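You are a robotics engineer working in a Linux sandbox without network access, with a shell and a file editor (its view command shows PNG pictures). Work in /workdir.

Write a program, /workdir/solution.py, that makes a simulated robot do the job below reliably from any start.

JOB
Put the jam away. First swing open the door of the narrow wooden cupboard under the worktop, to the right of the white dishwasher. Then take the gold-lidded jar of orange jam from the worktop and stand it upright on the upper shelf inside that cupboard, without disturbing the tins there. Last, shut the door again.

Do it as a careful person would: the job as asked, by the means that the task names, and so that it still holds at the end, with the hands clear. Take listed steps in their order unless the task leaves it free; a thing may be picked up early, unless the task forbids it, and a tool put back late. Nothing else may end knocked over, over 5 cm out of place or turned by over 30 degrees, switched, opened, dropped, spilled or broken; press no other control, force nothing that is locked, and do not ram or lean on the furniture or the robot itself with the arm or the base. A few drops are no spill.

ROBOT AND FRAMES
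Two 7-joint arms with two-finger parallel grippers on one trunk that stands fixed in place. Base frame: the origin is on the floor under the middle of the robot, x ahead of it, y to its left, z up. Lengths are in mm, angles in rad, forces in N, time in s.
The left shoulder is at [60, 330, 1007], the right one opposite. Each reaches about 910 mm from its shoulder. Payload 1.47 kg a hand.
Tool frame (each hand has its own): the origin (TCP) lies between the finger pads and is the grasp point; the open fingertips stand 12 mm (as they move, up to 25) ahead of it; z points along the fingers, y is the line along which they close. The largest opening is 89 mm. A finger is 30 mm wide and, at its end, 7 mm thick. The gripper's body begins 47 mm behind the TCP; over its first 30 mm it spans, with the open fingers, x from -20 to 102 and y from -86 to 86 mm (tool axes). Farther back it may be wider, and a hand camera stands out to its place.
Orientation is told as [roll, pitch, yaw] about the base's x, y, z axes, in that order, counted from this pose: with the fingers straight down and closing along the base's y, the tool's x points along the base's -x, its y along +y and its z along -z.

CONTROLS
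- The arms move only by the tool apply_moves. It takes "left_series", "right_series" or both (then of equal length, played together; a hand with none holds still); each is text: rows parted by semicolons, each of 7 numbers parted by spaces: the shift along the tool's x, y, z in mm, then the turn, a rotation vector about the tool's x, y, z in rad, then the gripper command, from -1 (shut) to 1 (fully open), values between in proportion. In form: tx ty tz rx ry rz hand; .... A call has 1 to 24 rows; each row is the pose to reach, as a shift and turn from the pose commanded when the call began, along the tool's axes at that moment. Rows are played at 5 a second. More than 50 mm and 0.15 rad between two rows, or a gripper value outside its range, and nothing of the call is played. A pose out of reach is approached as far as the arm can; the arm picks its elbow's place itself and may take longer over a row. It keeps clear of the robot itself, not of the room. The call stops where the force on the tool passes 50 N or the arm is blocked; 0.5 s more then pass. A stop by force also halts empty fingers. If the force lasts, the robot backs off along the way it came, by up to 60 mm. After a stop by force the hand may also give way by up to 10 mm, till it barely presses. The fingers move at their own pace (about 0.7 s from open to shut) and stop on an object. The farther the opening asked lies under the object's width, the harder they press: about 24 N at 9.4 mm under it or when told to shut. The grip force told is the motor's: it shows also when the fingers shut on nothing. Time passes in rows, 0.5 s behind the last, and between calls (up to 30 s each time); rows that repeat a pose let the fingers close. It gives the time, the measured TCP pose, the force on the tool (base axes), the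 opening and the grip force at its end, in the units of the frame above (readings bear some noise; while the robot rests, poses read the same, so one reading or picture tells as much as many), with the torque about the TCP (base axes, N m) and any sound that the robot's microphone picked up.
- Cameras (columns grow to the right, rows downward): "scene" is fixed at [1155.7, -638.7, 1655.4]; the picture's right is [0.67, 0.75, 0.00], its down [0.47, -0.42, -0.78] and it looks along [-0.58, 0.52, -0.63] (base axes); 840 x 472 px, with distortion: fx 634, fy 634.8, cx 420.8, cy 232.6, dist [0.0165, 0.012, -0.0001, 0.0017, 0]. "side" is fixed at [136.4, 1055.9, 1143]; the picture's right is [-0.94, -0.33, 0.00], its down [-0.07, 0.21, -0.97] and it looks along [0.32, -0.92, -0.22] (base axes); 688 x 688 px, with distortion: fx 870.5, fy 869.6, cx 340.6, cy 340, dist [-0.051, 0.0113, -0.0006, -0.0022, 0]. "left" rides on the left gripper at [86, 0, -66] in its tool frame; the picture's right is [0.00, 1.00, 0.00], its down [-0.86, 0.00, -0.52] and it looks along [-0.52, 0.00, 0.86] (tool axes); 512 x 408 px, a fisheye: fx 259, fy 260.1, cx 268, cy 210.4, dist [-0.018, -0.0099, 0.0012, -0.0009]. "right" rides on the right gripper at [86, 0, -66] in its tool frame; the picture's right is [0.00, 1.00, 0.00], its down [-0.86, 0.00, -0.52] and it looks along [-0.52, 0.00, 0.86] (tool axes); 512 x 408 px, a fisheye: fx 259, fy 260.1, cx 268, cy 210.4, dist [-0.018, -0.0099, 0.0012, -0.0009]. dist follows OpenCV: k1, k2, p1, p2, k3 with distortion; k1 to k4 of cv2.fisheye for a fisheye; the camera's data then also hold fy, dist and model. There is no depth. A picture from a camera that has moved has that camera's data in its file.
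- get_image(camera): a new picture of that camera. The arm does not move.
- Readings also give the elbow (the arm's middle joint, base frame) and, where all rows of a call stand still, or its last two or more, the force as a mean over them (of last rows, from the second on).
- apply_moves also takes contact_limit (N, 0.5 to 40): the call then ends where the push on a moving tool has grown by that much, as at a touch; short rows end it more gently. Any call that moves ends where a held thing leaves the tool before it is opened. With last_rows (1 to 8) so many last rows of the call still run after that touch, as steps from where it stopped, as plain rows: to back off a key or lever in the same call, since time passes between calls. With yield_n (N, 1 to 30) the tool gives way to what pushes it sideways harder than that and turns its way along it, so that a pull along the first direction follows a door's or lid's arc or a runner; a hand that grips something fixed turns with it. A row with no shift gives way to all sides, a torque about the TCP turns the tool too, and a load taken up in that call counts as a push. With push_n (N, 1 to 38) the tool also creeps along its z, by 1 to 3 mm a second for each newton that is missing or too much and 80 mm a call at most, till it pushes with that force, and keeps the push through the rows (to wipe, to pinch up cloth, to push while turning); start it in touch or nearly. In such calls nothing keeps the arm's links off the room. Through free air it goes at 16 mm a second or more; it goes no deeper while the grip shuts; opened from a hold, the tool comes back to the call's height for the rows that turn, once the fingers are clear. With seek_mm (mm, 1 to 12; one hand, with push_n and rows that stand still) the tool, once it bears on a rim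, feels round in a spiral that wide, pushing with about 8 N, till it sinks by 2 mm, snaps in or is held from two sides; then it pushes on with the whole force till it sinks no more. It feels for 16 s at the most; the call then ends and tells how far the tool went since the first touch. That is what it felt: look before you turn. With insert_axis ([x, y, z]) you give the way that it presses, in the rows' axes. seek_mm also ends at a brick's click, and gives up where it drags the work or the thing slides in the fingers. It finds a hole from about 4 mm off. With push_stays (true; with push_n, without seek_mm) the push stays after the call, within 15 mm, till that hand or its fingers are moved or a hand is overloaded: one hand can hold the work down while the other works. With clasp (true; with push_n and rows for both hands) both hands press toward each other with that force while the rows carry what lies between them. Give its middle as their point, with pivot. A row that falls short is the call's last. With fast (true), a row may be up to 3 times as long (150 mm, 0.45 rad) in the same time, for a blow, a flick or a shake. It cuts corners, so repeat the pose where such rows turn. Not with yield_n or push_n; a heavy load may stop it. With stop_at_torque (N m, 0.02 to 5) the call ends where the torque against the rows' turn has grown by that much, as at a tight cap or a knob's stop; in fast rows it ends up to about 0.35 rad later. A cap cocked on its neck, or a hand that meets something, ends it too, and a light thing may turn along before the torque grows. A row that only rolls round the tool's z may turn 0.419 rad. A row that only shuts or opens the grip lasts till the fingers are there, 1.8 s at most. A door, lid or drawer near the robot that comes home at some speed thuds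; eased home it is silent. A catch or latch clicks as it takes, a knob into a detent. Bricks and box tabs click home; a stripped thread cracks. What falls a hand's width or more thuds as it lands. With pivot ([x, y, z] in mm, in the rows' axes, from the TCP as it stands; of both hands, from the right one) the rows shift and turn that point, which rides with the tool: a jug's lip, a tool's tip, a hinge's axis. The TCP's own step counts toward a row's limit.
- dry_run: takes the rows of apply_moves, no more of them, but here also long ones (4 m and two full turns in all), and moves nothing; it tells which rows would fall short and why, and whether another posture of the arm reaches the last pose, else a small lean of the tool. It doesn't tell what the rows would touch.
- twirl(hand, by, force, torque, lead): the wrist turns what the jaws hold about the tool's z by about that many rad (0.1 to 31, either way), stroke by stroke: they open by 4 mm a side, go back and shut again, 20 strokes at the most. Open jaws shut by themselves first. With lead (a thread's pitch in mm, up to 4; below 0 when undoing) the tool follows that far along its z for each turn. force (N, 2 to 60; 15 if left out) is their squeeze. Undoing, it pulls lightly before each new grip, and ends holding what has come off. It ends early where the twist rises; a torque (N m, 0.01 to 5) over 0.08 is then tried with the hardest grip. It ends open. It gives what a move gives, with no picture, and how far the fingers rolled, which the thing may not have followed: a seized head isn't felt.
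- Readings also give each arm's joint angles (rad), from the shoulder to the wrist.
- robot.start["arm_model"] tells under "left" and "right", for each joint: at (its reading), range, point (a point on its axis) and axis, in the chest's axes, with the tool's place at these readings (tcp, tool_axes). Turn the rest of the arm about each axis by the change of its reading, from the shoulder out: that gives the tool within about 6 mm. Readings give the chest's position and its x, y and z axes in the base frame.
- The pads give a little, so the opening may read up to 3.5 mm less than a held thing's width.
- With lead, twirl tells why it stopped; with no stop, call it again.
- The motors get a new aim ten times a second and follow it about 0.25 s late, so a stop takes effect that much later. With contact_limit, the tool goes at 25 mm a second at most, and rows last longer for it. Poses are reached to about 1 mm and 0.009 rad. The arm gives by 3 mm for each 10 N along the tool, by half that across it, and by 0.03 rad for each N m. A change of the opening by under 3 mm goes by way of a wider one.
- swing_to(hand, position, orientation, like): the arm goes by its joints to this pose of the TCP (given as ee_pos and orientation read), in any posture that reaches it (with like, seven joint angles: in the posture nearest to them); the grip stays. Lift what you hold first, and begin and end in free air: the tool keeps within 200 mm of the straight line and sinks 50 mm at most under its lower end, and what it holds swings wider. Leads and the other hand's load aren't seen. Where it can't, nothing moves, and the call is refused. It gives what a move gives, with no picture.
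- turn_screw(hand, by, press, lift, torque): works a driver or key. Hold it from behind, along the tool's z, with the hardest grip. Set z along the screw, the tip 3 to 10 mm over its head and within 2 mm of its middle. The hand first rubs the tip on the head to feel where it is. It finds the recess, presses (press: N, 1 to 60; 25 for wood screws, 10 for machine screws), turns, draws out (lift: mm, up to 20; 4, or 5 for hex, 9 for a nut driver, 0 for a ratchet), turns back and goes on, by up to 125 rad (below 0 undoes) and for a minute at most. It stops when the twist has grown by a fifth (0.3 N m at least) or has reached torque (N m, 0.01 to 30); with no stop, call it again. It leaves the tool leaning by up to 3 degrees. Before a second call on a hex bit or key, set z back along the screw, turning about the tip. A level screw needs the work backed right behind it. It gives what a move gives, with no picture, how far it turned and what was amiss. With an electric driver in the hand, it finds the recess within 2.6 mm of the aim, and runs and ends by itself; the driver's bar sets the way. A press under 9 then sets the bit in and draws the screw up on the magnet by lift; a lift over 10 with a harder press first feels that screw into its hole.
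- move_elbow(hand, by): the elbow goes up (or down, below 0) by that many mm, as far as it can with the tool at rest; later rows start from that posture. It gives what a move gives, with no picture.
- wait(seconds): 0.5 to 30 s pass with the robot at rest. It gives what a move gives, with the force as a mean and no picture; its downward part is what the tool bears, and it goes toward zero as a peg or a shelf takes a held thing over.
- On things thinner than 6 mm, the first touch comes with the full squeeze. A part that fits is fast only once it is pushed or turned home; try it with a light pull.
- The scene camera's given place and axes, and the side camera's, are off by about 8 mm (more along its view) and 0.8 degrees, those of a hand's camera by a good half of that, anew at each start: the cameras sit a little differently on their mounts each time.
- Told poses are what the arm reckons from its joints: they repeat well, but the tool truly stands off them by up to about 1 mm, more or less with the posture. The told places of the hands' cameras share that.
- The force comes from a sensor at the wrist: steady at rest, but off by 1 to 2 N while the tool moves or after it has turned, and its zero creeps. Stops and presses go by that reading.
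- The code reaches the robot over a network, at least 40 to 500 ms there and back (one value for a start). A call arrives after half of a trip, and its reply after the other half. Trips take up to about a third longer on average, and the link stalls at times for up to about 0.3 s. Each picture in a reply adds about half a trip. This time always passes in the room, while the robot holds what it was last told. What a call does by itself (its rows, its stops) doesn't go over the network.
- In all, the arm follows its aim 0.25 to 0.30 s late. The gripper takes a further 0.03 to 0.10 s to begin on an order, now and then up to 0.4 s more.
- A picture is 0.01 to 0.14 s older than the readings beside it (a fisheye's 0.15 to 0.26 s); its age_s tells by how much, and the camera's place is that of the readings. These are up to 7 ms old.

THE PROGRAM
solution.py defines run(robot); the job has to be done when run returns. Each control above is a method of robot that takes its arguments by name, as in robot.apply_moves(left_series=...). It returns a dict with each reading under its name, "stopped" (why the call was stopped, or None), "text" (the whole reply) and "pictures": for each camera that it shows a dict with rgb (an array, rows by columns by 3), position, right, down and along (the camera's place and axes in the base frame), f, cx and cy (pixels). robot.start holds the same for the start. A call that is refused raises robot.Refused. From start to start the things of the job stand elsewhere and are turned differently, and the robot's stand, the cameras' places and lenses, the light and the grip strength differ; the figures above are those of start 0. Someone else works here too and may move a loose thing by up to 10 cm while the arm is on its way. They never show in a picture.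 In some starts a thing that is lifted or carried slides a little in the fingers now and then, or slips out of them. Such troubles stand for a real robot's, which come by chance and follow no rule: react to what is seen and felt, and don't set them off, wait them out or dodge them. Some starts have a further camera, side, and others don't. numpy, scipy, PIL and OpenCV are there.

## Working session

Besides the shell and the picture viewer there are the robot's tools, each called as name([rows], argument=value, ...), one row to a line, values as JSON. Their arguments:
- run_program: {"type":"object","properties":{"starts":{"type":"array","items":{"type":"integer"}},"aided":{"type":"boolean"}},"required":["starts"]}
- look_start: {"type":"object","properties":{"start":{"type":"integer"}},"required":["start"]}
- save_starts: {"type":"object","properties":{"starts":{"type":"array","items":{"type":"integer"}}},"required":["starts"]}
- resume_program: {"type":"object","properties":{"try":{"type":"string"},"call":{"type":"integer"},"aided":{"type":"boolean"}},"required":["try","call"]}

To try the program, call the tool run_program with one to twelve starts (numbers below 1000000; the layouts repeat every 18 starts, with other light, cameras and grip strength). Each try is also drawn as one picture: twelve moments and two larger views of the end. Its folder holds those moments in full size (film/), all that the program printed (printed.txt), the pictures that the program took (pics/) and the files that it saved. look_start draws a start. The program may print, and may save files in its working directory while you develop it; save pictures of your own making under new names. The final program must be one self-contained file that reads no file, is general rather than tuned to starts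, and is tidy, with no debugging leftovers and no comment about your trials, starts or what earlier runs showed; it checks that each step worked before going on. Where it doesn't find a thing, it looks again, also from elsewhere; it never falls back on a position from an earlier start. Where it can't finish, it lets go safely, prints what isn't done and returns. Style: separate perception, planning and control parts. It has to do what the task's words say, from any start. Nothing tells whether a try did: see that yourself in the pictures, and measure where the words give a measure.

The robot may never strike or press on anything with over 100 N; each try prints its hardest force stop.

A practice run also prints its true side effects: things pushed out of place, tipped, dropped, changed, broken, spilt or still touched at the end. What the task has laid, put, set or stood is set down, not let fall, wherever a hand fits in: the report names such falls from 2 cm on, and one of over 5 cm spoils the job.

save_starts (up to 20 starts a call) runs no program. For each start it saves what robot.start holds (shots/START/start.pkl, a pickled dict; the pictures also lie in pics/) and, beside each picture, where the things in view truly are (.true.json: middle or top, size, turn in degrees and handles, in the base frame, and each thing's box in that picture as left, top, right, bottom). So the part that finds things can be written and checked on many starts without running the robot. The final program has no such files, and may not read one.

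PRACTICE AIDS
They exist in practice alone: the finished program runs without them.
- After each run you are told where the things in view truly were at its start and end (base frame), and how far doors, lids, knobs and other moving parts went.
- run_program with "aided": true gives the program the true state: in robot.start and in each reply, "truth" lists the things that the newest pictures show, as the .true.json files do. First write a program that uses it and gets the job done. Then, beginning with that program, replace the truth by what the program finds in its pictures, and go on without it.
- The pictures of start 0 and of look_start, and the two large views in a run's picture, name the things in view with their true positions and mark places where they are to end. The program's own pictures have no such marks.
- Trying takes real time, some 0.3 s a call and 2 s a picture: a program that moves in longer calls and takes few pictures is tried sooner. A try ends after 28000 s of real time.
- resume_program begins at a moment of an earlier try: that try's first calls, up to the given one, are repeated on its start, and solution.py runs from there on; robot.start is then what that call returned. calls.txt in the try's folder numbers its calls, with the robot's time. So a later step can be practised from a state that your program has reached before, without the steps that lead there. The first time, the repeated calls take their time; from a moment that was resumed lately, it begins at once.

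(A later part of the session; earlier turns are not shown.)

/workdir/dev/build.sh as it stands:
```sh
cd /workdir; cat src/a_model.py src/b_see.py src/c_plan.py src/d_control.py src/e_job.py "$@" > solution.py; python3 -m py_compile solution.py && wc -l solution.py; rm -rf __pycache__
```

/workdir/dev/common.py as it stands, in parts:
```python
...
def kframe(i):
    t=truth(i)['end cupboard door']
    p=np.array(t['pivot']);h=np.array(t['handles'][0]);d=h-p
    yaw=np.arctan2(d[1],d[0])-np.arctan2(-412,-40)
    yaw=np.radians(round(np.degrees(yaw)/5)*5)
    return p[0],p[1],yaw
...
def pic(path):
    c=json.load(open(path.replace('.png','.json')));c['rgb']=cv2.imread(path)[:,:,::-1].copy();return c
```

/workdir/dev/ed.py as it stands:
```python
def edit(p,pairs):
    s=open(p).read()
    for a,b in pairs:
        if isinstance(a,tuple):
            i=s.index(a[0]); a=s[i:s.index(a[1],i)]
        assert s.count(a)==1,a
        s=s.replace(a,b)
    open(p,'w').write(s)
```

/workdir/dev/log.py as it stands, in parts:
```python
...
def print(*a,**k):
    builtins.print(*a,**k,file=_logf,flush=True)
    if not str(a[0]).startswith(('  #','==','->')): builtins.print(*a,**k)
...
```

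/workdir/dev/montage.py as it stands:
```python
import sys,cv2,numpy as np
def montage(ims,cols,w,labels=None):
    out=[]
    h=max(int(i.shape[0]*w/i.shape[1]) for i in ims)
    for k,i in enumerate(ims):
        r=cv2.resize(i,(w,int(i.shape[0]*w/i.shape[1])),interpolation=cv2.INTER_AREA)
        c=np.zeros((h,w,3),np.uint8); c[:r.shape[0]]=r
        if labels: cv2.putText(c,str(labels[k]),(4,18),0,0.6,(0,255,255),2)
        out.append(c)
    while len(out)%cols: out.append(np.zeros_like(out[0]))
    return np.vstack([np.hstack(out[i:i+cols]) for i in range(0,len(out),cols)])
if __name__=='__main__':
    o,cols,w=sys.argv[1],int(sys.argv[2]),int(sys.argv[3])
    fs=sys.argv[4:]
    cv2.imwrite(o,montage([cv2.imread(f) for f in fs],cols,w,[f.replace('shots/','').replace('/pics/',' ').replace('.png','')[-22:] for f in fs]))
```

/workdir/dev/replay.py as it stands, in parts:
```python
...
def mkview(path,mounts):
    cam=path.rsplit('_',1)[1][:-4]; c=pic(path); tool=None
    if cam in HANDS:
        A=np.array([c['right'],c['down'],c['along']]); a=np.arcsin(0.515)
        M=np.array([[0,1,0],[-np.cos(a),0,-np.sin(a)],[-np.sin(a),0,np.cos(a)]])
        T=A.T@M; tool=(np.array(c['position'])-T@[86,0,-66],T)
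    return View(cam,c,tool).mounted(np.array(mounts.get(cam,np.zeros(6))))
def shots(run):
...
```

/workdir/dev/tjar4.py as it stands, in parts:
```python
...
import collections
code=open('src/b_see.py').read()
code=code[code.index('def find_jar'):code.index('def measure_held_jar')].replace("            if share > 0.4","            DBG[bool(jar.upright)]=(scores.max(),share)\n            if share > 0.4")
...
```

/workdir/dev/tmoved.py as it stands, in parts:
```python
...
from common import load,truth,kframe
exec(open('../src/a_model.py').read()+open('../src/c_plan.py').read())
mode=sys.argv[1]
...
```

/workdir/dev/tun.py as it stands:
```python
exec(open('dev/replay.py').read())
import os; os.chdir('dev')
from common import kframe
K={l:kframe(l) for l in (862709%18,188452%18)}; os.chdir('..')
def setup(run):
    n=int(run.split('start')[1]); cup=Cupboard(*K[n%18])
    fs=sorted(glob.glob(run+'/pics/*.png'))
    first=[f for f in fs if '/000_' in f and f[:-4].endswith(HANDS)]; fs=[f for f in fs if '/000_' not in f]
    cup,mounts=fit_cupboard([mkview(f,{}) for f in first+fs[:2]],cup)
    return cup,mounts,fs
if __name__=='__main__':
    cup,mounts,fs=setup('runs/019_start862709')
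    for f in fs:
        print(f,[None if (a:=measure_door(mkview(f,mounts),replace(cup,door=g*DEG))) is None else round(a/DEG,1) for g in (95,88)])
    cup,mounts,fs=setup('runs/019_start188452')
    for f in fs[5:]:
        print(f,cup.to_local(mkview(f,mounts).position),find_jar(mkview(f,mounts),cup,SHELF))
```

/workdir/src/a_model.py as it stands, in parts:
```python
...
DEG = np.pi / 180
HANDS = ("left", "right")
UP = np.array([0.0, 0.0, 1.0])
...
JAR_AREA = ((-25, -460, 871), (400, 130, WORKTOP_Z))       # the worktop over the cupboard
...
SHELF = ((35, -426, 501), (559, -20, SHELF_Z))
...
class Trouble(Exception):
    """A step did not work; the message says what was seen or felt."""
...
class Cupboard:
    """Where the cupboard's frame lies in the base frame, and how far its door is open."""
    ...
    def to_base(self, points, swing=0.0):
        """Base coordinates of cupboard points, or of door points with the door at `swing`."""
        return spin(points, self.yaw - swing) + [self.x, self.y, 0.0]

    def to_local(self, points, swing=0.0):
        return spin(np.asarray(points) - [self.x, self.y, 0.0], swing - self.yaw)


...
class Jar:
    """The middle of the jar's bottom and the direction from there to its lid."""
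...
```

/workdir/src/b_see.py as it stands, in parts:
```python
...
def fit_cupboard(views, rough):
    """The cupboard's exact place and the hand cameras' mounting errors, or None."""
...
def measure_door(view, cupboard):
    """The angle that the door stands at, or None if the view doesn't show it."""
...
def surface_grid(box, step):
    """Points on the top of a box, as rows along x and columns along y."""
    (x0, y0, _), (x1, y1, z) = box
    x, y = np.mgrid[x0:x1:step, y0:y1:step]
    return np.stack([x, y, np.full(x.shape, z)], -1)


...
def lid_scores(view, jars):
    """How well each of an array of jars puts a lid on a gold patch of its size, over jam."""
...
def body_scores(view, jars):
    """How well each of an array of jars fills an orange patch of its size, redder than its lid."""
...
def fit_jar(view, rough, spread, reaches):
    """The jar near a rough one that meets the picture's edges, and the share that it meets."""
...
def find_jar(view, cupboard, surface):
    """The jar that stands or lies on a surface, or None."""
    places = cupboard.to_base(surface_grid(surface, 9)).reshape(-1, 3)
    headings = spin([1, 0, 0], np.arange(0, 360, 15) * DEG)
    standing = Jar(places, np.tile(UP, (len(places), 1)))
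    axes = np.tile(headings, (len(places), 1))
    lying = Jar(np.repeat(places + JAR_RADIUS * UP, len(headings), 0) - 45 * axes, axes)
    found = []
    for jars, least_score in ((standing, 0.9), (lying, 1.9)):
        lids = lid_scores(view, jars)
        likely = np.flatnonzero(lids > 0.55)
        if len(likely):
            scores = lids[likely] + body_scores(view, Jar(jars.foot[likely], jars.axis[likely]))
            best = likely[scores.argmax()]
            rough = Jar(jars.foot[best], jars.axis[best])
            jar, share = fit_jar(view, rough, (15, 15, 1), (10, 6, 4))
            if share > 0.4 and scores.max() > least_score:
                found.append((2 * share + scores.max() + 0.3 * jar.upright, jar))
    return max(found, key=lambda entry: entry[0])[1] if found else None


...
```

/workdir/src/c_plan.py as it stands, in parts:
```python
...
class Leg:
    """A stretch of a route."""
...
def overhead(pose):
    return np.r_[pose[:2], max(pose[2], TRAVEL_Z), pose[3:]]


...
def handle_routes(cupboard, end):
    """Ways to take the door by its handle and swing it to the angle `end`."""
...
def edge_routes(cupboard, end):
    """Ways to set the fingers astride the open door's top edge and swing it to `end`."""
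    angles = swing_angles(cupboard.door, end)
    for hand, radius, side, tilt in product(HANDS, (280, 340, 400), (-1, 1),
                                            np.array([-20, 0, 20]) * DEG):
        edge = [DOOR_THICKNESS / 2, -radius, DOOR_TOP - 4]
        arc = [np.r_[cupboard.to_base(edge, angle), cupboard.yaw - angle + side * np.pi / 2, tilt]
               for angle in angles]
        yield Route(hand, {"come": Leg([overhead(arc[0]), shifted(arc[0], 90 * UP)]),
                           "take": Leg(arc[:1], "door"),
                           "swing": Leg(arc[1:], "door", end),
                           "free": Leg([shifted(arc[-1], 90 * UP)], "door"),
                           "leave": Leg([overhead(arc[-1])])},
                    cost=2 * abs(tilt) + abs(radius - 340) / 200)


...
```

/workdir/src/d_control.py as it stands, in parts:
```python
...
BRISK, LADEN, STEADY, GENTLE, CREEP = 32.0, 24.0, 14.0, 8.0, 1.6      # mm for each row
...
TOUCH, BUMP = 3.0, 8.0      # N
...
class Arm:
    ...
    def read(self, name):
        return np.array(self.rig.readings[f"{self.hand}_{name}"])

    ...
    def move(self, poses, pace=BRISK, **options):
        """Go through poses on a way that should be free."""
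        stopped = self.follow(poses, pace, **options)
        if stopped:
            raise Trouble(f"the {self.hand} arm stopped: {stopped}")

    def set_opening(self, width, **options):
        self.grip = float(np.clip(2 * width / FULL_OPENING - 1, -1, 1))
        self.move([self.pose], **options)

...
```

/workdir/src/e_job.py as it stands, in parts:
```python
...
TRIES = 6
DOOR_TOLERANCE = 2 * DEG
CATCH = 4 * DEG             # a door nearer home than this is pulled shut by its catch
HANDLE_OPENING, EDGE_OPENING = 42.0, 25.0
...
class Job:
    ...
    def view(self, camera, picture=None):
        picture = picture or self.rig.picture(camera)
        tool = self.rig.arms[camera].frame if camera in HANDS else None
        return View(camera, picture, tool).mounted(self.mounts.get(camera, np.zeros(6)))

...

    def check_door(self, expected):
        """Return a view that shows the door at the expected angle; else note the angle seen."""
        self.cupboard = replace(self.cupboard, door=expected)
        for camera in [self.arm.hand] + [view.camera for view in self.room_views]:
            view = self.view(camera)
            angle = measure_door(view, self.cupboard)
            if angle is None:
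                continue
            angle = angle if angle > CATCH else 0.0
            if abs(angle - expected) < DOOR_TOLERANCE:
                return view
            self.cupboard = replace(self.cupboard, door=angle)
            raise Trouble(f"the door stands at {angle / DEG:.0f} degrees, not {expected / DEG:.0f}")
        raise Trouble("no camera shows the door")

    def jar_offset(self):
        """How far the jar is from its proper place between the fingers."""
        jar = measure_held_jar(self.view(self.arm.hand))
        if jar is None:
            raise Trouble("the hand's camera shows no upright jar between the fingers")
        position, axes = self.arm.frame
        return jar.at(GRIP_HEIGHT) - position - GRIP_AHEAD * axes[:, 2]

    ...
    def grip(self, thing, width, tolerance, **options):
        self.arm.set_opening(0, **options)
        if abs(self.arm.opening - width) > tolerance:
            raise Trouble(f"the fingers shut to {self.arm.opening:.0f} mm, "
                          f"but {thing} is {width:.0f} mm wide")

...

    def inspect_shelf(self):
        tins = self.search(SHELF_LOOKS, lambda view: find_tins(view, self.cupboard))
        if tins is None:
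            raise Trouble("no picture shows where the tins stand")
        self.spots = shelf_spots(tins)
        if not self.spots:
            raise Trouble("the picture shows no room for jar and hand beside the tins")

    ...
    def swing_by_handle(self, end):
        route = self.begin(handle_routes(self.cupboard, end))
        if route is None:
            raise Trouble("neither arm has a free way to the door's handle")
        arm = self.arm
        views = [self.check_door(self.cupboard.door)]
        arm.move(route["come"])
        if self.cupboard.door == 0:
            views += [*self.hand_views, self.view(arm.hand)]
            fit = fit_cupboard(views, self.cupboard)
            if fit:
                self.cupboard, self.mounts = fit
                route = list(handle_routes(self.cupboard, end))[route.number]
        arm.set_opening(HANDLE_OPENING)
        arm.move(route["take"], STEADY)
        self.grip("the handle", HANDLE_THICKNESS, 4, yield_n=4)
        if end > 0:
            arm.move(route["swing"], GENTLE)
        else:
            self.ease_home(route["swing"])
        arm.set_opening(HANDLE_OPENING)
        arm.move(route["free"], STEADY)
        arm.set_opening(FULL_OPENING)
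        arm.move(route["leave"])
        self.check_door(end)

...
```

View /tmp/m.png

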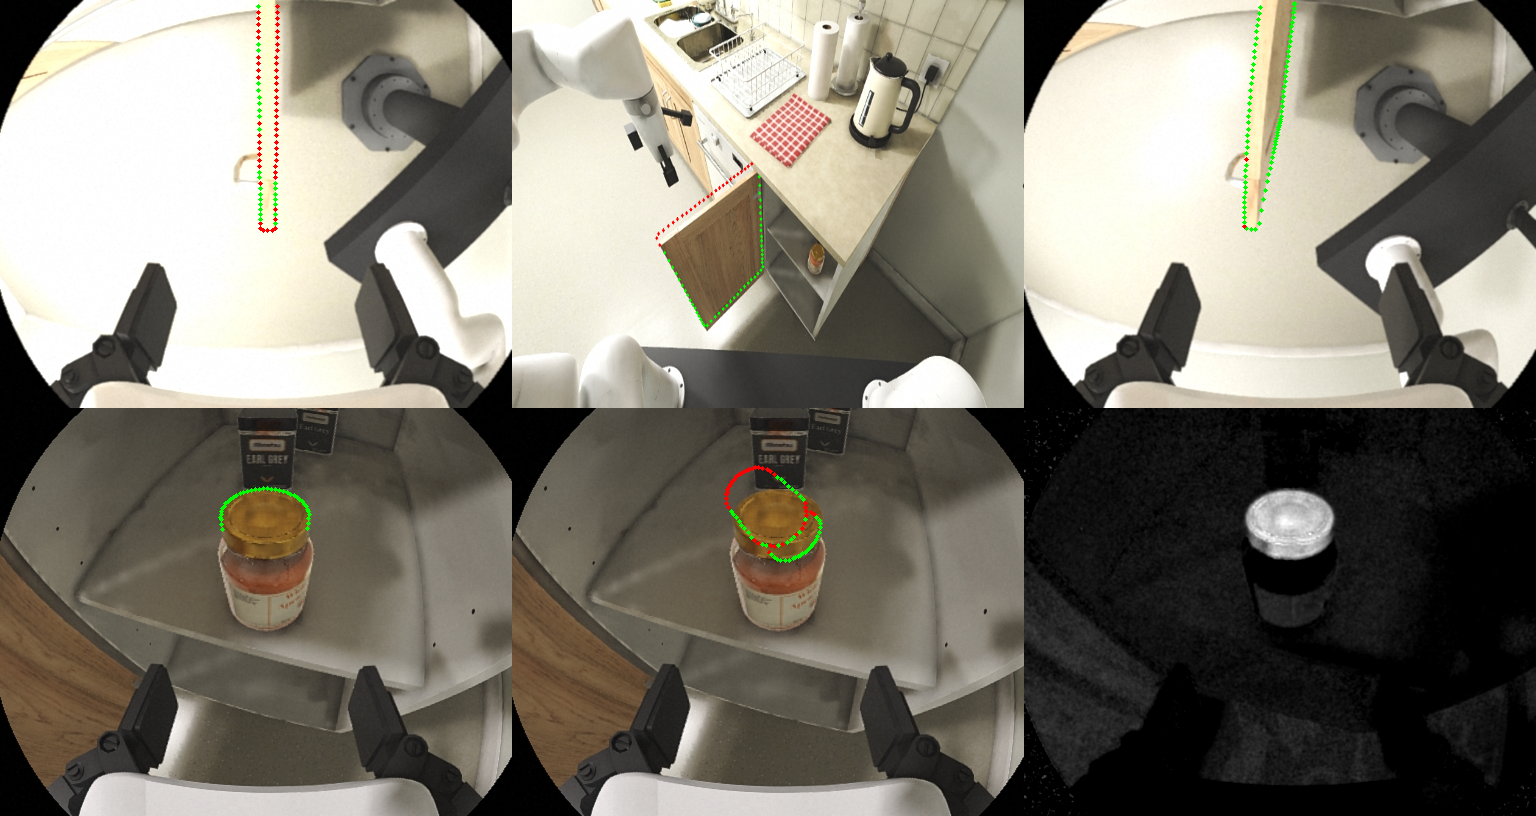

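```bash
cd /workdir && cat > /tmp/e.py <<'E'
exec(open('dev/ed.py').read())
edit('src/e_job.py',[
(('    def check_door(','    def jar_offset'),'''    def check_door(self, expected):
        """Make sure that the door is seen at the expected angle; else note the angle seen."""
        self.cupboard = replace(self.cupboard, door=expected)
        for camera in [self.arm.hand] + [view.camera for view in self.room_views]:
            angle = measure_door(self.view(camera), self.cupboard)
            if angle is None:
                continue
            angle = angle if angle > CATCH else 0.0
            if abs(angle - expected) < (DOOR_TOLERANCE if camera in HANDS else FAR_TOLERANCE):
                return
            self.cupboard = replace(self.cupboard, door=angle)
            raise Trouble(f"the door stands at {angle / DEG:.0f} degrees, not {expected / DEG:.0f}")
        raise Trouble("no camera shows the door")

'''),
('DOOR_TOLERANCE = 2 * DEG\n','''DOOR_TOLERANCE = 2 * DEG    # of the door's angle as a hand's camera measures it
FAR_TOLERANCE = 8 * DEG     # and as a fixed camera does from afar
'''),
(('        views = [self.check_door(self.cupboard.door)]','        self.grip("the handle"'),'''        self.check_door(self.cupboard.door)
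        if self.cupboard.door == 0:
            self.survey_closely(route["come"])
            route = list(handle_routes(self.cupboard, end))[route.number]
        arm.move(route["come"][-1:])
        arm.set_opening(HANDLE_OPENING)
        arm.move(route["take"], STEADY, contact_limit=BUMP)
'''),
('''    def inspect_shelf(self):''','''    def survey_closely(self, poses):
        """Fit the cupboard anew, with further views from poses near its shut door."""
        views = list(self.hand_views)
        for pose in poses:
            self.arm.move([pose])
            views.append(self.view(self.arm.hand))
        fit = fit_cupboard(views, self.cupboard)
        if fit:
            self.cupboard, self.mounts = fit

    def inspect_shelf(self):'''),
('''        arm.move(route["take"], STEADY)
        self.grip("the door"''','''        arm.move(route["take"], STEADY, contact_limit=BUMP)
        self.grip("the door"'''),
])
edit('src/c_plan.py',[
('''    """Ways to set the fingers astride the open door's top edge and swing it to `end`."""''',
'''    """Ways to set the fingers astride the open door's top edge and swing it to `end`.

    They begin and end a little beside the door, where the hand's camera sees its face.
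    """'''),
('Leg([overhead(arc[0]), shifted','Leg([overhead(arc[:4][-1]), shifted'),
('Leg([overhead(arc[-1])])}','Leg([overhead(arc[-4:][0])])}'),
])
E
python3 /tmp/e.py; cat > dev/tjar5.py <<'E'
__name__='x'
exec(open('dev/tun.py').read())
import collections
rng=np.random.default_rng(1)
cases=[]
cup,mounts,fs=setup('runs/019_start188452')
if sys.argv[1]=='a':
    for k in range(5): cases.append(('runs/019_start188452/pics/165_left.png',mounts,cup,np.array([749,16,570.])))
for run in sys.argv[2:]:
    for s in shots(run):
        if s['use']=='find_jar' and s['jar'] is not None and s['phase']!='survey' and s['tilt']<45 and 'None' not in s['said']: cases.append((s['path'],s['mounts'],s['cup'],s['jar']))
st=collections.defaultdict(list)
for path,mounts,cup,true in cases:
    v=mkview(path,mounts);d=np.linalg.norm(v.position-true)
    if d>300 and true[2]>800 and (v.position-true)[2]/d<.5: continue
    places=cup.to_base(surface_grid(JAR_AREA if true[2]>800 else SHELF,9)).reshape(-1,3)+[*rng.uniform(-4.5,4.5,2),0]
    jars=Jar(places,np.tile(UP,(len(places),1)));l=lid_scores(v,jars);b=body_scores(v,jars)
    for w in (0.25,1,'m'):
        sc=np.where(l>.55,l+(w if w!='m' else .5)*b,-9)
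        foot=places[sc.argmax()] if w!='m' else np.median(places[sc>sc.max()-.1],0)
        st[w,'rough'].append((np.linalg.norm((foot-true)[:2]),1))
        for R in ((10,6,4),(20,12,6,4)):
            j,sh=fit_jar(v,Jar(foot,UP),(15,15,1),R);e=np.linalg.norm((j.foot-true)[:2]);st[w,R].append((e,sh))
            if e>10 or sh<.6: print(path[5:],w,R,round(e),round(sh,2))
np.set_printoptions(precision=2)
for k,e in st.items(): e=np.array(e);print(k,len(e),np.quantile(e[:,0],[.5,.9,.99,1]),np.quantile(e[:,1],[0,.02,.5]))
E
(OMP_NUM_THREADS=1 python3 dev/tjar5.py a runs/018* runs/017* runs/016* > /tmp/a.txt 2>&1 &  OMP_NUM_THREADS=1 python3 dev/tjar5.py b runs/010* runs/009* runs/013* > /tmp/b.txt 2>&1; wait); cat /tmp/a.txt /tmp/b.txt
```

```text
018_start46/pics/220_left.png 1 (10, 6, 4) 5 0.17
018_start52/pics/104_right.png 0.25 (10, 6, 4) 3 0.42
018_start52/pics/104_right.png 0.25 (20, 12, 6, 4) 2 0.42
018_start52/pics/104_right.png 1 (10, 6, 4) 2 0.5
018_start52/pics/104_right.png 1 (20, 12, 6, 4) 8 0.5
018_start52/pics/104_right.png m (10, 6, 4) 2 0.5
018_start52/pics/104_right.png m (20, 12, 6, 4) 2 0.58
016_start7/pics/119_right.png 0.25 (10, 6, 4) 97 0.0
016_start7/pics/119_right.png 0.25 (20, 12, 6, 4) 97 0.0
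016_start7/pics/119_right.png 1 (10, 6, 4) 97 0.0
016_start7/pics/119_right.png 1 (20, 12, 6, 4) 97 0.0
016_start7/pics/119_right.png m (10, 6, 4) 286 0.0
016_start7/pics/119_right.png m (20, 12, 6, 4) 286 0.0
016_start7/pics/216_right.png 0.25 (10, 6, 4) 93 0.0
016_start7/pics/216_right.png 0.25 (20, 12, 6, 4) 93 0.0
016_start7/pics/216_right.png 1 (10, 6, 4) 93 0.0
016_start7/pics/216_right.png 1 (20, 12, 6, 4) 93 0.0
016_start7/pics/216_right.png m (10, 6, 4) 288 0.0
016_start7/pics/216_right.png m (20, 12, 6, 4) 288 0.0
(0.25, 'rough') 175 [ 5.43 10.13 37.51 96.79] [1. 1. 1.]
(0.25, (10, 6, 4)) 175 [ 2.08  4.01 30.64 96.79] [0.   0.76 1.  ]
(0.25, (20, 12, 6, 4)) 175 [ 2.08  4.01 30.64 96.79] [0.   0.76 1.  ]
(1, 'rough') 175 [ 5.55 12.54 41.7  96.79] [1. 1. 1.]
(1, (10, 6, 4)) 175 [ 2.08  4.22 30.64 96.79] [0.   0.62 1.  ]
(1, (20, 12, 6, 4)) 175 [ 2.08  4.24 30.64 96.79] [0.   0.76 1.  ]
('m', 'rough') 175 [  4.65   8.91  84.95 287.96] [1. 1. 1.]
('m', (10, 6, 4)) 175 [  2.07   3.99  80.88 287.96] [0.   0.76 1.  ]
('m', (20, 12, 6, 4)) 175 [  2.07   3.99  80.88 287.96] [0.   0.76 1.  ]
013_start1001/pics/071_right.png 1 (10, 6, 4) 27 0.0
(0.25, 'rough') 130 [ 5.93 11.03 15.58 16.72] [1. 1. 1.]
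(0.25, (10, 6, 4)) 130 [1.49 2.8  5.21 5.75] [0.87 0.94 1.  ]
(0.25, (20, 12, 6, 4)) 130 [1.49 2.8  5.21 5.74] [0.87 0.94 1.  ]
(1, 'rough') 130 [ 6.35 13.71 25.75 27.11] [1. 1. 1.]
(1, (10, 6, 4)) 130 [ 1.49  2.83  6.19 27.11] [0.   0.92 1.  ]
(1, (20, 12, 6, 4)) 130 [1.49 2.8  5.25 6.53] [0.87 0.94 1.  ]
('m', 'rough') 130 [ 4.32  8.77 15.58 20.83] [1. 1. 1.]
('m', (10, 6, 4)) 130 [1.49 2.8  5.14 6.23] [0.87 0.93 1.  ]
('m', (20, 12, 6, 4)) 130 [1.49 2.8  5.14 6.23] [0.87 0.94 1.  ]
```

```bash
cd /workdir && cat > /tmp/e.py <<'E'
exec(open('dev/ed.py').read())
edit('src/b_see.py',[
('best = likely[scores.argmax()]','best = likely[(scores + lids[likely]).argmax()]'),
('(15, 15, 1), (10, 6, 4))','(15, 15, 1), (20, 12, 6, 4))'),
])
E
python3 /tmp/e.py; (OMP_NUM_THREADS=1 python3 dev/tjar4.py runs/018* runs/017* runs/015* runs/016* > /tmp/a.txt &  OMP_NUM_THREADS=1 python3 dev/tjar4.py runs/010* runs/009* runs/014* runs/013* > /tmp/b.txt 2>&1; wait); grep -v 'shelf 999' /tmp/a.txt /tmp/b.txt -h; grep -c 'shelf 999' /tmp/a.txt /tmp/b.txt; grep 'shelf 999' /tmp/a.txt /tmp/b.txt -h | cut -c1-70
```

```text
018_start46/pics/220_left.png shelf 1.0 [1.44, 1.0] [1.84, 0.39]
018_start52/pics/104_right.png near 999 [1.36, 0.0] [1.58, 0.15]
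018_start54/pics/105_right.png near 999 [0, 0] [1.19, 0.31]
017_start49/pics/107_right.png shelf 1.9 [1.42, 1.0] [1.54, 0.44]
017_start49/pics/114_right.png shelf 1.8 [1.48, 1.0] [1.73, 0.47]
017_start51/pics/121_left.png shelf 3.3 [1.24, 0.92] [1.53, 0.66]
017_start51/pics/153_left.png shelf 6.7 [1.5, 1.0] [1.28, 0.51]
015_start8/pics/113_left.png lying 1.1 [2.1, 0.51] [0, 0]
016_start7/pics/119_right.png far 1.9 [0.98, 0.58] [0.98, 0.17]
016_start7/pics/157_right.png far 999 [0, 0] [0.95, 0.24]
016_start7/pics/216_right.png far 999 [0, 0] [0.75, 0.52]
016_start7/pics/236_right.png far 999 [0, 0] [0.94, 0.1]
far 39 err,score,share,margin: min [ 0.63  0.    0.   -1.27] med [2.7  2.34 0.94 0.45] max [999.     2.62   1.     0.83]
near 73 err,score,share,margin: min [ 0.45  0.    0.   -1.5 ] med [2.12 2.41 1.   0.88] max [999.     2.6    1.     1.25]
close 34 err,score,share,margin: min [0.66 2.01 0.76 0.31] med [1.7  2.43 1.   1.17] max [3.34 2.55 1.   1.37]
shelf 51 err,score,share,margin: min [ 0.73  0.    0.   -1.75] med [3.28 1.69 0.95 0.25] max [999.     2.4    1.     0.97]
lying 4 err,score,share,margin: min [0.9  2.1  0.51 1.08] med [1.08 2.4  0.66 1.36] max [2.39 2.59 0.75 2.61]
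010_start32/pics/093_left.png shelf 1.3 [1.48, 0.97] [2.03, 0.37]
009_start30/pics/113_right.png shelf 0.8 [1.25, 0.94] [1.44, 0.43]
014_start12/pics/106_right.png lying 1.1 [2.29, 0.52] [1.76, 0.21]
014_start12/pics/122_right.png lying 7.8 [2.1, 0.47] [1.7, 0.13]
014_start12/pics/125_right.png lying 7.8 [2.09, 0.46] [1.68, 0.15]
014_start12/pics/141_right.png lying 1.8 [2.23, 0.43] [1.63, 0.16]
014_start12/pics/144_right.png lying 1.0 [2.23, 0.5] [1.59, 0.18]
014_start12/pics/160_right.png lying 1.1 [2.18, 0.47] [1.65, 0.16]
014_start12/pics/163_right.png lying 2.2 [2.23, 0.45] [1.6, 0.16]
014_start12/pics/179_right.png lying 1.0 [2.23, 0.49] [1.7, 0.02]
014_start12/pics/182_right.png lying 0.9 [2.29, 0.41] [1.71, 0.02]
014_start12/pics/198_right.png lying 7.7 [2.12, 0.46] [1.72, 0.17]
014_start3/pics/106_right.png shelf 2.1 [1.38, 1.0] [1.99, 0.36]
014_start8/pics/141_right.png lying 999 [1.76, 0.82] [1.21, 0.29]
014_start8/pics/144_right.png lying 999 [1.73, 0.82] [1.22, 0.29]
014_start8/pics/185_right.png lying 5.4 [2.12, 0.47] [1.48, 0.38]
014_start8/pics/188_right.png lying 5.4 [2.13, 0.47] [1.48, 0.39]
014_start8/pics/199_right.png lying 999 [1.65, 0.21] [1.74, 0.36]
013_start1001/pics/096_right.png shelf 3.9 [1.38, 0.97] [1.56, 0.46]
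013_start123456/pics/120_right.png shelf 3.1 [1.29, 0.97] [1.62, 0.48]
013_start30/pics/146_right.png shelf 1.2 [1.3, 0.94] [1.68, 0.45]
near 73 err,score,share,margin: min [0.12 1.65 0.73 0.02] med [1.51 2.39 1.   0.88] max [6.35 2.6  1.   1.22]
close 37 err,score,share,margin: min [0.08 1.8  0.73 0.26] med [1.31 2.4  1.   1.14] max [2.71 2.56 1.   1.36]
shelf 30 err,score,share,margin: min [0.09 1.25 0.94 0.03] med [1.52 1.96 0.97 0.49] max [4.89 2.43 1.   0.92]
far 5 err,score,share,margin: min [3.88 2.49 1.   0.61] med [4.44 2.62 1.   0.7 ] max [5.31 2.66 1.   0.81]
lying 30 err,score,share,margin: min [ 0.9   1.65  0.21 -0.24] med [2.39 2.23 0.65 0.86] max [999.     2.58   0.82   1.3 ]
/tmp/a.txt:17
/tmp/b.txt:0
017_start36/pics/139_right.png shelf 999 [0, 0] [0, 0]
017_start36/pics/153_left.png shelf 999 [0, 0] [0, 0]
017_start36/pics/162_left.png shelf 999 [0, 0] [0, 0]
017_start43/pics/153_right.png shelf 999 [0, 0] [0, 0]
017_start43/pics/169_left.png shelf 999 [0, 0] [0, 0]
017_start43/pics/178_left.png shelf 999 [0, 0] [0, 0]
017_start44/pics/135_left.png shelf 999 [0, 0] [0, 0]
017_start44/pics/141_left.png shelf 999 [0, 0] [0, 0]
017_start44/pics/148_left.png shelf 999 [0, 0] [1.28, 0.47]
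017_start48/pics/150_right.png shelf 999 [0, 0] [0, 0]
017_start48/pics/162_left.png shelf 999 [0, 0] [0, 0]
017_start48/pics/171_left.png shelf 999 [0, 0] [0, 0]
017_start49/pics/128_right.png shelf 999 [0, 0] [0, 0]
017_start49/pics/140_left.png shelf 999 [0, 0] [0, 0]
017_start49/pics/155_right.png shelf 999 [0, 0] [0, 0]
017_start51/pics/137_left.png shelf 999 [0, 0] [0.82, 0.29]
017_start51/pics/144_left.png shelf 999 [0, 0] [0, 0]
```

```bash
cd /workdir && sh dev/build.sh && md5sum solution.py && awk 'length>100{print FNR": "length}' solution.py
```

```text
1362 solution.py
41af46d64e717f3449a40116f0d73c31  solution.py
```

run_program(starts=[940530,85039,163885,729108,728561,524924,132953,138764,1961,913834,5671,219730])

```text
start 940530: the program ran to its end; ended at 266 s after 117 calls; force stops 0; side effects: none; picture: runs/020_start940530/film.png
truly, at the start (base frame, mm): end cupboard door middle [654.0, -299.0, 509.0], turned to 0.0 degrees (shut 0.0, open 108.0); apricot jam jar middle [553.0, -416.0, 951.0], turned -13.0 degrees; lid middle [553.0, -416.0, 999.0], turned -13.0 degrees
truly, at the end (base frame, mm): end cupboard door middle [654.0, -299.0, 509.0], turned to 0.0 degrees (shut 0.0, open 108.0); apricot jam jar middle [690.0, -385.0, 570.0], turned -5.0 degrees
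truly, parts that move: end cupboard door turns from 0 (shut) to 108 (open) degrees: 0 at the start, 0 to 95.6 on the way, 0 at the end; dishwasher start button slides from 0 (shut) to 2 (open) mm: -0 at the start, -0 to -0 on the way, -0 at the end; kettle switch turns from 0 (shut) to 14 (open) degrees: 0 at the start, 0 to 0 on the way, 0 at the end
Done: the jar stands on the upper shelf and the door is shut.

start 85039: the program ran to its end; ended at 305 s after 122 calls; force stops 0; side effects: none; picture: runs/020_start85039/film.png
truly, at the start (base frame, mm): end cupboard door middle [654.0, -299.0, 509.0], turned to 0.0 degrees (shut 0.0, open 108.0); apricot jam jar middle [552.0, -478.0, 951.0], turned 89.0 degrees; lid middle [552.0, -478.0, 999.0], turned 89.0 degrees
truly, at the end (base frame, mm): end cupboard door middle [654.0, -299.0, 509.0], turned to 0.0 degrees (shut 0.0, open 108.0); apricot jam jar middle [635.0, -422.0, 570.0], turned 120.0 degrees
truly, parts that move: end cupboard door turns from 0 (shut) to 108 (open) degrees: 0 at the start, 0 to 95.4 on the way, 0 at the end; dishwasher start button slides from 0 (shut) to 2 (open) mm: -0 at the start, -0 to -0 on the way, -0 at the end; kettle lid turns from 0 (shut) to 82 (open) degrees: -0 at the start, -0 to -0 on the way, -0 at the end; kettle switch turns from 0 (shut) to 14 (open) degrees: 0 at the start, 0 to 0 on the way, 0 at the end
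Done: the jar stands on the upper shelf and the door is shut.

start 163885: the program ran to its end; ended at 292 s after 118 calls; force stops 0; side effects: none; picture: runs/020_start163885/film.png
truly, at the start (base frame, mm): end cupboard door middle [724.0, 1.0, 509.0], turned to 0.0 degrees (shut 0.0, open 108.0); apricot jam jar middle [783.0, -115.0, 951.0], turned 106.0 degrees
truly, at the end (base frame, mm): end cupboard door middle [724.0, 1.0, 509.0], turned to -0.0 degrees (shut 0.0, open 108.0); apricot jam jar middle [797.0, -95.0, 570.0], turned 90.0 degrees
truly, parts that move: end cupboard door turns from 0 (shut) to 108 (open) degrees: 0 at the start, 0 to 95.3 on the way, -0 at the end; dishwasher start button slides from 0 (shut) to 2 (open) mm: -0 at the start, -0 to -0 on the way, -0 at the end; kettle switch turns from 0 (shut) to 14 (open) degrees: 0 at the start, 0 to 0 on the way, 0 at the end; kettle lid turns from 0 (shut) to 82 (open) degrees: -0 at the start, -0 to -0 on the way, -0 at the end
Done: the jar stands on the upper shelf and the door is shut.

start 729108: the program ran to its end; ended at 284 s after 121 calls; force stops 0; side effects: none; picture: runs/020_start729108/film.png
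truly, at the start (base frame, mm): end cupboard door middle [674.0, 51.0, 509.0], turned to 0.0 degrees (shut 0.0, open 108.0); apricot jam jar middle [821.0, -144.0, 951.0], turned 13.0 degrees
truly, at the end (base frame, mm): end cupboard door middle [674.0, 51.0, 509.0], turned to 0.0 degrees (shut 0.0, open 108.0); apricot jam jar middle [760.0, -66.0, 570.0], turned 15.0 degrees
truly, parts that move: end cupboard door turns from 0 (shut) to 108 (open) degrees: 0 at the start, 0 to 95.5 on the way, 0 at the end; dishwasher start button slides from 0 (shut) to 2 (open) mm: -0 at the start, -0 to -0 on the way, -0 at the end; kettle switch turns from 0 (shut) to 14 (open) degrees: 0 at the start, 0 to 0 on the way, 0 at the end; kettle lid turns from 0 (shut) to 82 (open) degrees: -0 at the start, -0 to -0 on the way, -0 at the end
Done: the jar stands on the upper shelf and the door is shut.

start 728561: the program ran to its end; ended at 294 s after 115 calls; force stops 0; side effects: none; picture: runs/020_start728561/film.png
truly, at the start (base frame, mm): end cupboard door middle [624.0, 1.0, 509.0], turned to 0.0 degrees (shut 0.0, open 108.0); apricot jam jar middle [633.0, 6.0, 951.0], turned -75.0 degrees; lid middle [633.0, 6.0, 999.0], turned -75.0 degrees
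truly, at the end (base frame, mm): end cupboard door middle [624.0, 1.0, 509.0], turned to -0.0 degrees (shut 0.0, open 108.0); apricot jam jar middle [712.0, -100.0, 570.0], turned -69.0 degrees
truly, parts that move: end cupboard door turns from 0 (shut) to 108 (open) degrees: 0 at the start, 0 to 95.4 on the way, -0 at the end; dishwasher start button slides from 0 (shut) to 2 (open) mm: -0 at the start, -0 to -0 on the way, -0 at the end; kettle switch turns from 0 (shut) to 14 (open) degrees: 0 at the start, 0 to 0 on the way, 0 at the end
Done: the jar stands on the upper shelf and the door is shut.

start 524924: the program ran to its end; ended at 264 s after 120 calls; force stops 0; side effects: none; picture: runs/020_start524924/film.png
truly, at the start (base frame, mm): end cupboard door middle [513.0, -16.0, 509.0], turned to 0.0 degrees (shut 0.0, open 108.0); apricot jam jar middle [511.0, -239.0, 951.0], turned 2.0 degrees; lid middle [511.0, -239.0, 999.0], turned 2.0 degrees
truly, at the end (base frame, mm): end cupboard door middle [513.0, -16.0, 509.0], turned to -0.0 degrees (shut 0.0, open 108.0); apricot jam jar middle [511.0, -144.0, 570.0], turned 19.0 degrees
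truly, parts that move: end cupboard door turns from 0 (shut) to 108 (open) degrees: 0 at the start, 0 to 95.5 on the way, -0 at the end; dishwasher start button slides from 0 (shut) to 2 (open) mm: -0 at the start, -0 to -0 on the way, -0 at the end; kettle switch turns from 0 (shut) to 14 (open) degrees: 0 at the start, 0 to 0 on the way, 0 at the end; kettle lid turns from 0 (shut) to 82 (open) degrees: -0 at the start, -0 to -0 on the way, -0 at the end
Done: the jar stands on the upper shelf and the door is shut.

start 132953: the program ran to its end; ended at 277 s after 116 calls; force stops 0; side effects: none; picture: runs/020_start132953/film.png
truly, at the start (base frame, mm): end cupboard door middle [513.0, -87.0, 509.0], turned to 0.0 degrees (shut 0.0, open 108.0); apricot jam jar middle [631.0, -187.0, 951.0], turned -66.0 degrees; lid middle [631.0, -187.0, 999.0], turned -66.0 degrees
truly, at the end (base frame, mm): end cupboard door middle [513.0, -87.0, 509.0], turned to 0.0 degrees (shut 0.0, open 108.0); apricot jam jar middle [510.0, -211.0, 570.0], turned -79.0 degrees
truly, parts that move: end cupboard door turns from 0 (shut) to 108 (open) degrees: 0 at the start, 0 to 95.6 on the way, 0 at the end; kettle switch turns from 0 (shut) to 14 (open) degrees: 0 at the start, 0 to 0 on the way, 0 at the end; dishwasher start button slides from 0 (shut) to 2 (open) mm: -0 at the start, -0 to -0 on the way, -0 at the end; kettle lid turns from 0 (shut) to 82 (open) degrees: -0 at the start, -0 to -0 on the way, -0 at the end
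Done: the jar stands on the upper shelf and the door is shut.

start 138764: the program ran to its end; ended at 282 s after 112 calls; force stops 0; side effects: none; picture: runs/020_start138764/film.png
truly, at the start (base frame, mm): end cupboard door middle [624.0, 1.0, 509.0], turned to 0.0 degrees (shut 0.0, open 108.0); apricot jam jar middle [775.0, 30.0, 951.0], turned -119.0 degrees; lid middle [775.0, 30.0, 999.0], turned -119.0 degrees
truly, at the end (base frame, mm): end cupboard door middle [624.0, 1.0, 509.0], turned to 0.0 degrees (shut 0.0, open 108.0); apricot jam jar middle [696.0, -111.0, 570.0], turned -161.0 degrees
truly, parts that move: end cupboard door turns from 0 (shut) to 108 (open) degrees: 0 at the start, 0 to 95.1 on the way, 0 at the end; dishwasher start button slides from 0 (shut) to 2 (open) mm: -0 at the start, -0 to -0 on the way, -0 at the end; kettle switch turns from 0 (shut) to 14 (open) degrees: 0 at the start, 0 to 0 on the way, 0 at the end; kettle lid turns from 0 (shut) to 82 (open) degrees: -0 at the start, -0 to -0 on the way, -0 at the end
Done: the jar stands on the upper shelf and the door is shut.

start 1961: the program ran to its end; ended at 283 s after 126 calls; force stops 0; side effects: none; picture: runs/020_start1961/film.png
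truly, at the start (base frame, mm): end cupboard door middle [513.0, -87.0, 509.0], turned to 0.0 degrees (shut 0.0, open 108.0); apricot jam jar middle [627.0, -233.0, 951.0], turned 156.0 degrees; lid middle [627.0, -233.0, 999.0], turned 156.0 degrees
truly, at the end (base frame, mm): end cupboard door middle [513.0, -87.0, 509.0], turned to 0.0 degrees (shut 0.0, open 108.0); apricot jam jar middle [489.0, -212.0, 570.0], turned 100.0 degrees
truly, parts that move: end cupboard door turns from 0 (shut) to 108 (open) degrees: 0 at the start, 0 to 95.4 on the way, 0 at the end; kettle switch turns from 0 (shut) to 14 (open) degrees: 0 at the start, 0 to 0 on the way, 0 at the end; dishwasher start button slides from 0 (shut) to 2 (open) mm: -0 at the start, -0 to -0 on the way, -0 at the end; kettle lid turns from 0 (shut) to 82 (open) degrees: -0 at the start, -0 to -0 on the way, -0 at the end
Done: the jar stands on the upper shelf and the door is shut.

start 913834: the program ran to its end; ended at 283 s after 118 calls; force stops 0; side effects: none; picture: runs/020_start913834/film.png
truly, at the start (base frame, mm): end cupboard door middle [674.0, 51.0, 509.0], turned to 0.0 degrees (shut 0.0, open 108.0); apricot jam jar middle [777.0, -69.0, 951.0], turned -39.0 degrees
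truly, at the end (base frame, mm): end cupboard door middle [674.0, 51.0, 509.0], turned to 0.0 degrees (shut 0.0, open 108.0); apricot jam jar middle [761.0, 16.0, 570.0], turned -15.0 degrees
truly, parts that move: end cupboard door turns from 0 (shut) to 108 (open) degrees: 0 at the start, 0 to 95.4 on the way, 0 at the end; dishwasher start button slides from 0 (shut) to 2 (open) mm: -0 at the start, -0 to -0 on the way, -0 at the end; kettle switch turns from 0 (shut) to 14 (open) degrees: 0 at the start, 0 to 0 on the way, 0 at the end; kettle lid turns from 0 (shut) to 82 (open) degrees: -0 at the start, -0 to -0 on the way, -0 at the end
Done: the jar stands on the upper shelf and the door is shut.

start 5671: the program ran to its end; ended at 286 s after 126 calls; force stops 0; side effects: none; picture: runs/020_start5671/film.png
truly, at the start (base frame, mm): end cupboard door middle [624.0, 1.0, 509.0], turned to 0.0 degrees (shut 0.0, open 108.0); apricot jam jar middle [682.0, -51.0, 951.0], turned -57.0 degrees; lid middle [682.0, -51.0, 999.0], turned -57.0 degrees
truly, at the end (base frame, mm): end cupboard door middle [624.0, 1.0, 509.0], turned to 0.0 degrees (shut 0.0, open 108.0); apricot jam jar middle [710.0, -91.0, 570.0], turned -51.0 degrees; top end cupboard shelf top [912.0, 2.0, 519.0], turned -90.0 degrees
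truly, parts that move: end cupboard door turns from 0 (shut) to 108 (open) degrees: 0 at the start, 0 to 95.4 on the way, 0 at the end; dishwasher start button slides from 0 (shut) to 2 (open) mm: -0 at the start, -0 to -0 on the way, -0 at the end; kettle switch turns from 0 (shut) to 14 (open) degrees: 0 at the start, 0 to 0 on the way, 0 at the end; kettle lid turns from 0 (shut) to 82 (open) degrees: -0 at the start, -0 to -0 on the way, -0 at the end
Done: the jar stands on the upper shelf and the door is shut.

start 219730: the program ran to its end; ended at 312 s after 138 calls; force stops 0; side effects: none; picture: runs/020_start219730/film.png
truly, at the start (base frame, mm): end cupboard door middle [513.0, -87.0, 509.0], turned to 0.0 degrees (shut 0.0, open 108.0); apricot jam jar middle [632.0, -199.0, 951.0], turned -107.0 degrees; lid middle [632.0, -199.0, 999.0], turned -107.0 degrees
truly, at the end (base frame, mm): end cupboard door middle [513.0, -87.0, 509.0], turned to 0.0 degrees (shut 0.0, open 108.0); apricot jam jar middle [499.0, -221.0, 570.0], turned -125.0 degrees
truly, parts that move: end cupboard door turns from 0 (shut) to 108 (open) degrees: 0 at the start, 0 to 94.9 on the way, 0 at the end; kettle switch turns from 0 (shut) to 14 (open) degrees: 0 at the start, 0 to 0 on the way, 0 at the end; dishwasher start button slides from 0 (shut) to 2 (open) mm: -0 at the start, -0 to -0 on the way, -0 at the end; kettle lid turns from 0 (shut) to 82 (open) degrees: -0 at the start, -0 to -0 on the way, -0 at the end
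Done: the jar stands on the upper shelf and the door is shut.
```

```bash
cd /workdir && cat > dev/tins_check.py <<'E'
exec(open('dev/replay.py').read())
import os,json
from montage import montage
os.chdir('dev')
from common import kframe
K={l:kframe(l) for l in range(18)}; os.chdir('..')
ims=[];labs=[]
for run in sys.argv[1:]:
    n=int(run.split('start')[1]); cup=Cupboard(*K[n%18])
    fs=[f for f in sorted(glob.glob(run+'/pics/*.png')) if '/000_' not in f]
    room=[f for f in fs if not f[:-4].endswith(HANDS)]
    low=[f for f in fs if f not in room and (p:=cup.to_local(pic(f)['position']))[2]<800 and p[0]>-100]
    a,b=(mkview(f,{}) for f in low[-2:]); A,B=(cv2.imread(f,0) for f in low[-2:])
    # track corners on tins (dark things behind the shelf's front) and report their motion in px
    dark=cv2.morphologyEx((A<0.62*np.median(A[20:200,60:450])).astype(np.uint8),cv2.MORPH_CLOSE,np.ones((9,9)))
    warm=cv2.dilate(((a.channels['warmth']>.4)|(b.channels['warmth']>.4)).astype(np.uint8),np.ones((21,21)))
    m=np.zeros_like(A);m[8:235,95:430]=1
    p=cv2.goodFeaturesToTrack(A,60,.05,4,mask=m*dark*(1-warm))
    q,ok,_=cv2.calcOpticalFlowPyrLK(A,B,p,None,winSize=(13,13),maxLevel=1)
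    d=np.linalg.norm(q-p,axis=2)[ok>0]
    print(n,'layout',n%18,'camera moved %.1f mm'%np.linalg.norm(a.position-b.position),'corners',len(d),'px median %.1f p80 %.1f'%(np.median(d),np.quantile(d,.8)),'room pics',len(room))
    ims.append(cv2.imread(low[-1]));labs.append(n)
cv2.imwrite('/tmp/m.png',montage(ims[-12:],4,384,labs[-12:]))
E
OMP_NUM_THREADS=1 python3 dev/tins_check.py runs/019* runs/020*
```

```text
15648 layout 6 camera moved 0.6 mm corners 24 px median 0.7 p80 0.9 room pics 0
188452 layout 10 camera moved 0.5 mm corners 51 px median 0.7 p80 0.8 room pics 0
214957 layout 1 camera moved 1.1 mm corners 60 px median 0.5 p80 0.6 room pics 0
255848 layout 14 camera moved 0.8 mm corners 3 px median 0.9 p80 113.4 room pics 0
294309 layout 9 camera moved 1.4 mm corners 24 px median 0.7 p80 1.0 room pics 0
329885 layout 17 camera moved 0.4 mm corners 40 px median 0.5 p80 1.2 room pics 0
459591 layout 15 camera moved 1.3 mm corners 31 px median 0.5 p80 1.0 room pics 0
481660 layout 16 camera moved 1.5 mm corners 43 px median 1.3 p80 1.4 room pics 0
677218 layout 4 camera moved 0.5 mm corners 23 px median 0.4 p80 0.7 room pics 0
862709 layout 5 camera moved 1.3 mm corners 18 px median 0.6 p80 1.1 room pics 1
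898977 layout 3 camera moved 1.6 mm corners 46 px median 1.1 p80 1.3 room pics 0
903458 layout 2 camera moved 0.8 mm corners 38 px median 0.8 p80 0.9 room pics 0
132953 layout 5 camera moved 0.8 mm corners 28 px median 0.9 p80 1.2 room pics 0
138764 layout 2 camera moved 0.8 mm corners 37 px median 1.3 p80 1.4 room pics 0
163885 layout 13 camera moved 1.6 mm corners 60 px median 1.5 p80 1.6 room pics 0
1961 layout 17 camera moved 0.8 mm corners 38 px median 1.0 p80 1.4 room pics 0
219730 layout 4 camera moved 0.9 mm corners 33 px median 0.9 p80 1.3 room pics 0
524924 layout 8 camera moved 1.2 mm corners 12 px median 2.1 p80 2.6 room pics 0
5671 layout 1 camera moved 0.5 mm corners 8 px median 1.4 p80 1.6 room pics 0
728561 layout 11 camera moved 1.0 mm corners 31 px median 0.7 p80 1.3 room pics 0
729108 layout 0 camera moved 1.4 mm corners 36 px median 1.0 p80 1.1 room pics 0
85039 layout 7 camera moved 1.1 mm corners 30 px median 0.6 p80 0.7 room pics 0
913834 layout 10 camera moved 0.7 mm corners 39 px median 0.9 p80 1.1 room pics 0
940530 layout 12 camera moved 1.0 mm corners 20 px median 0.3 p80 0.6 room pics 0
```

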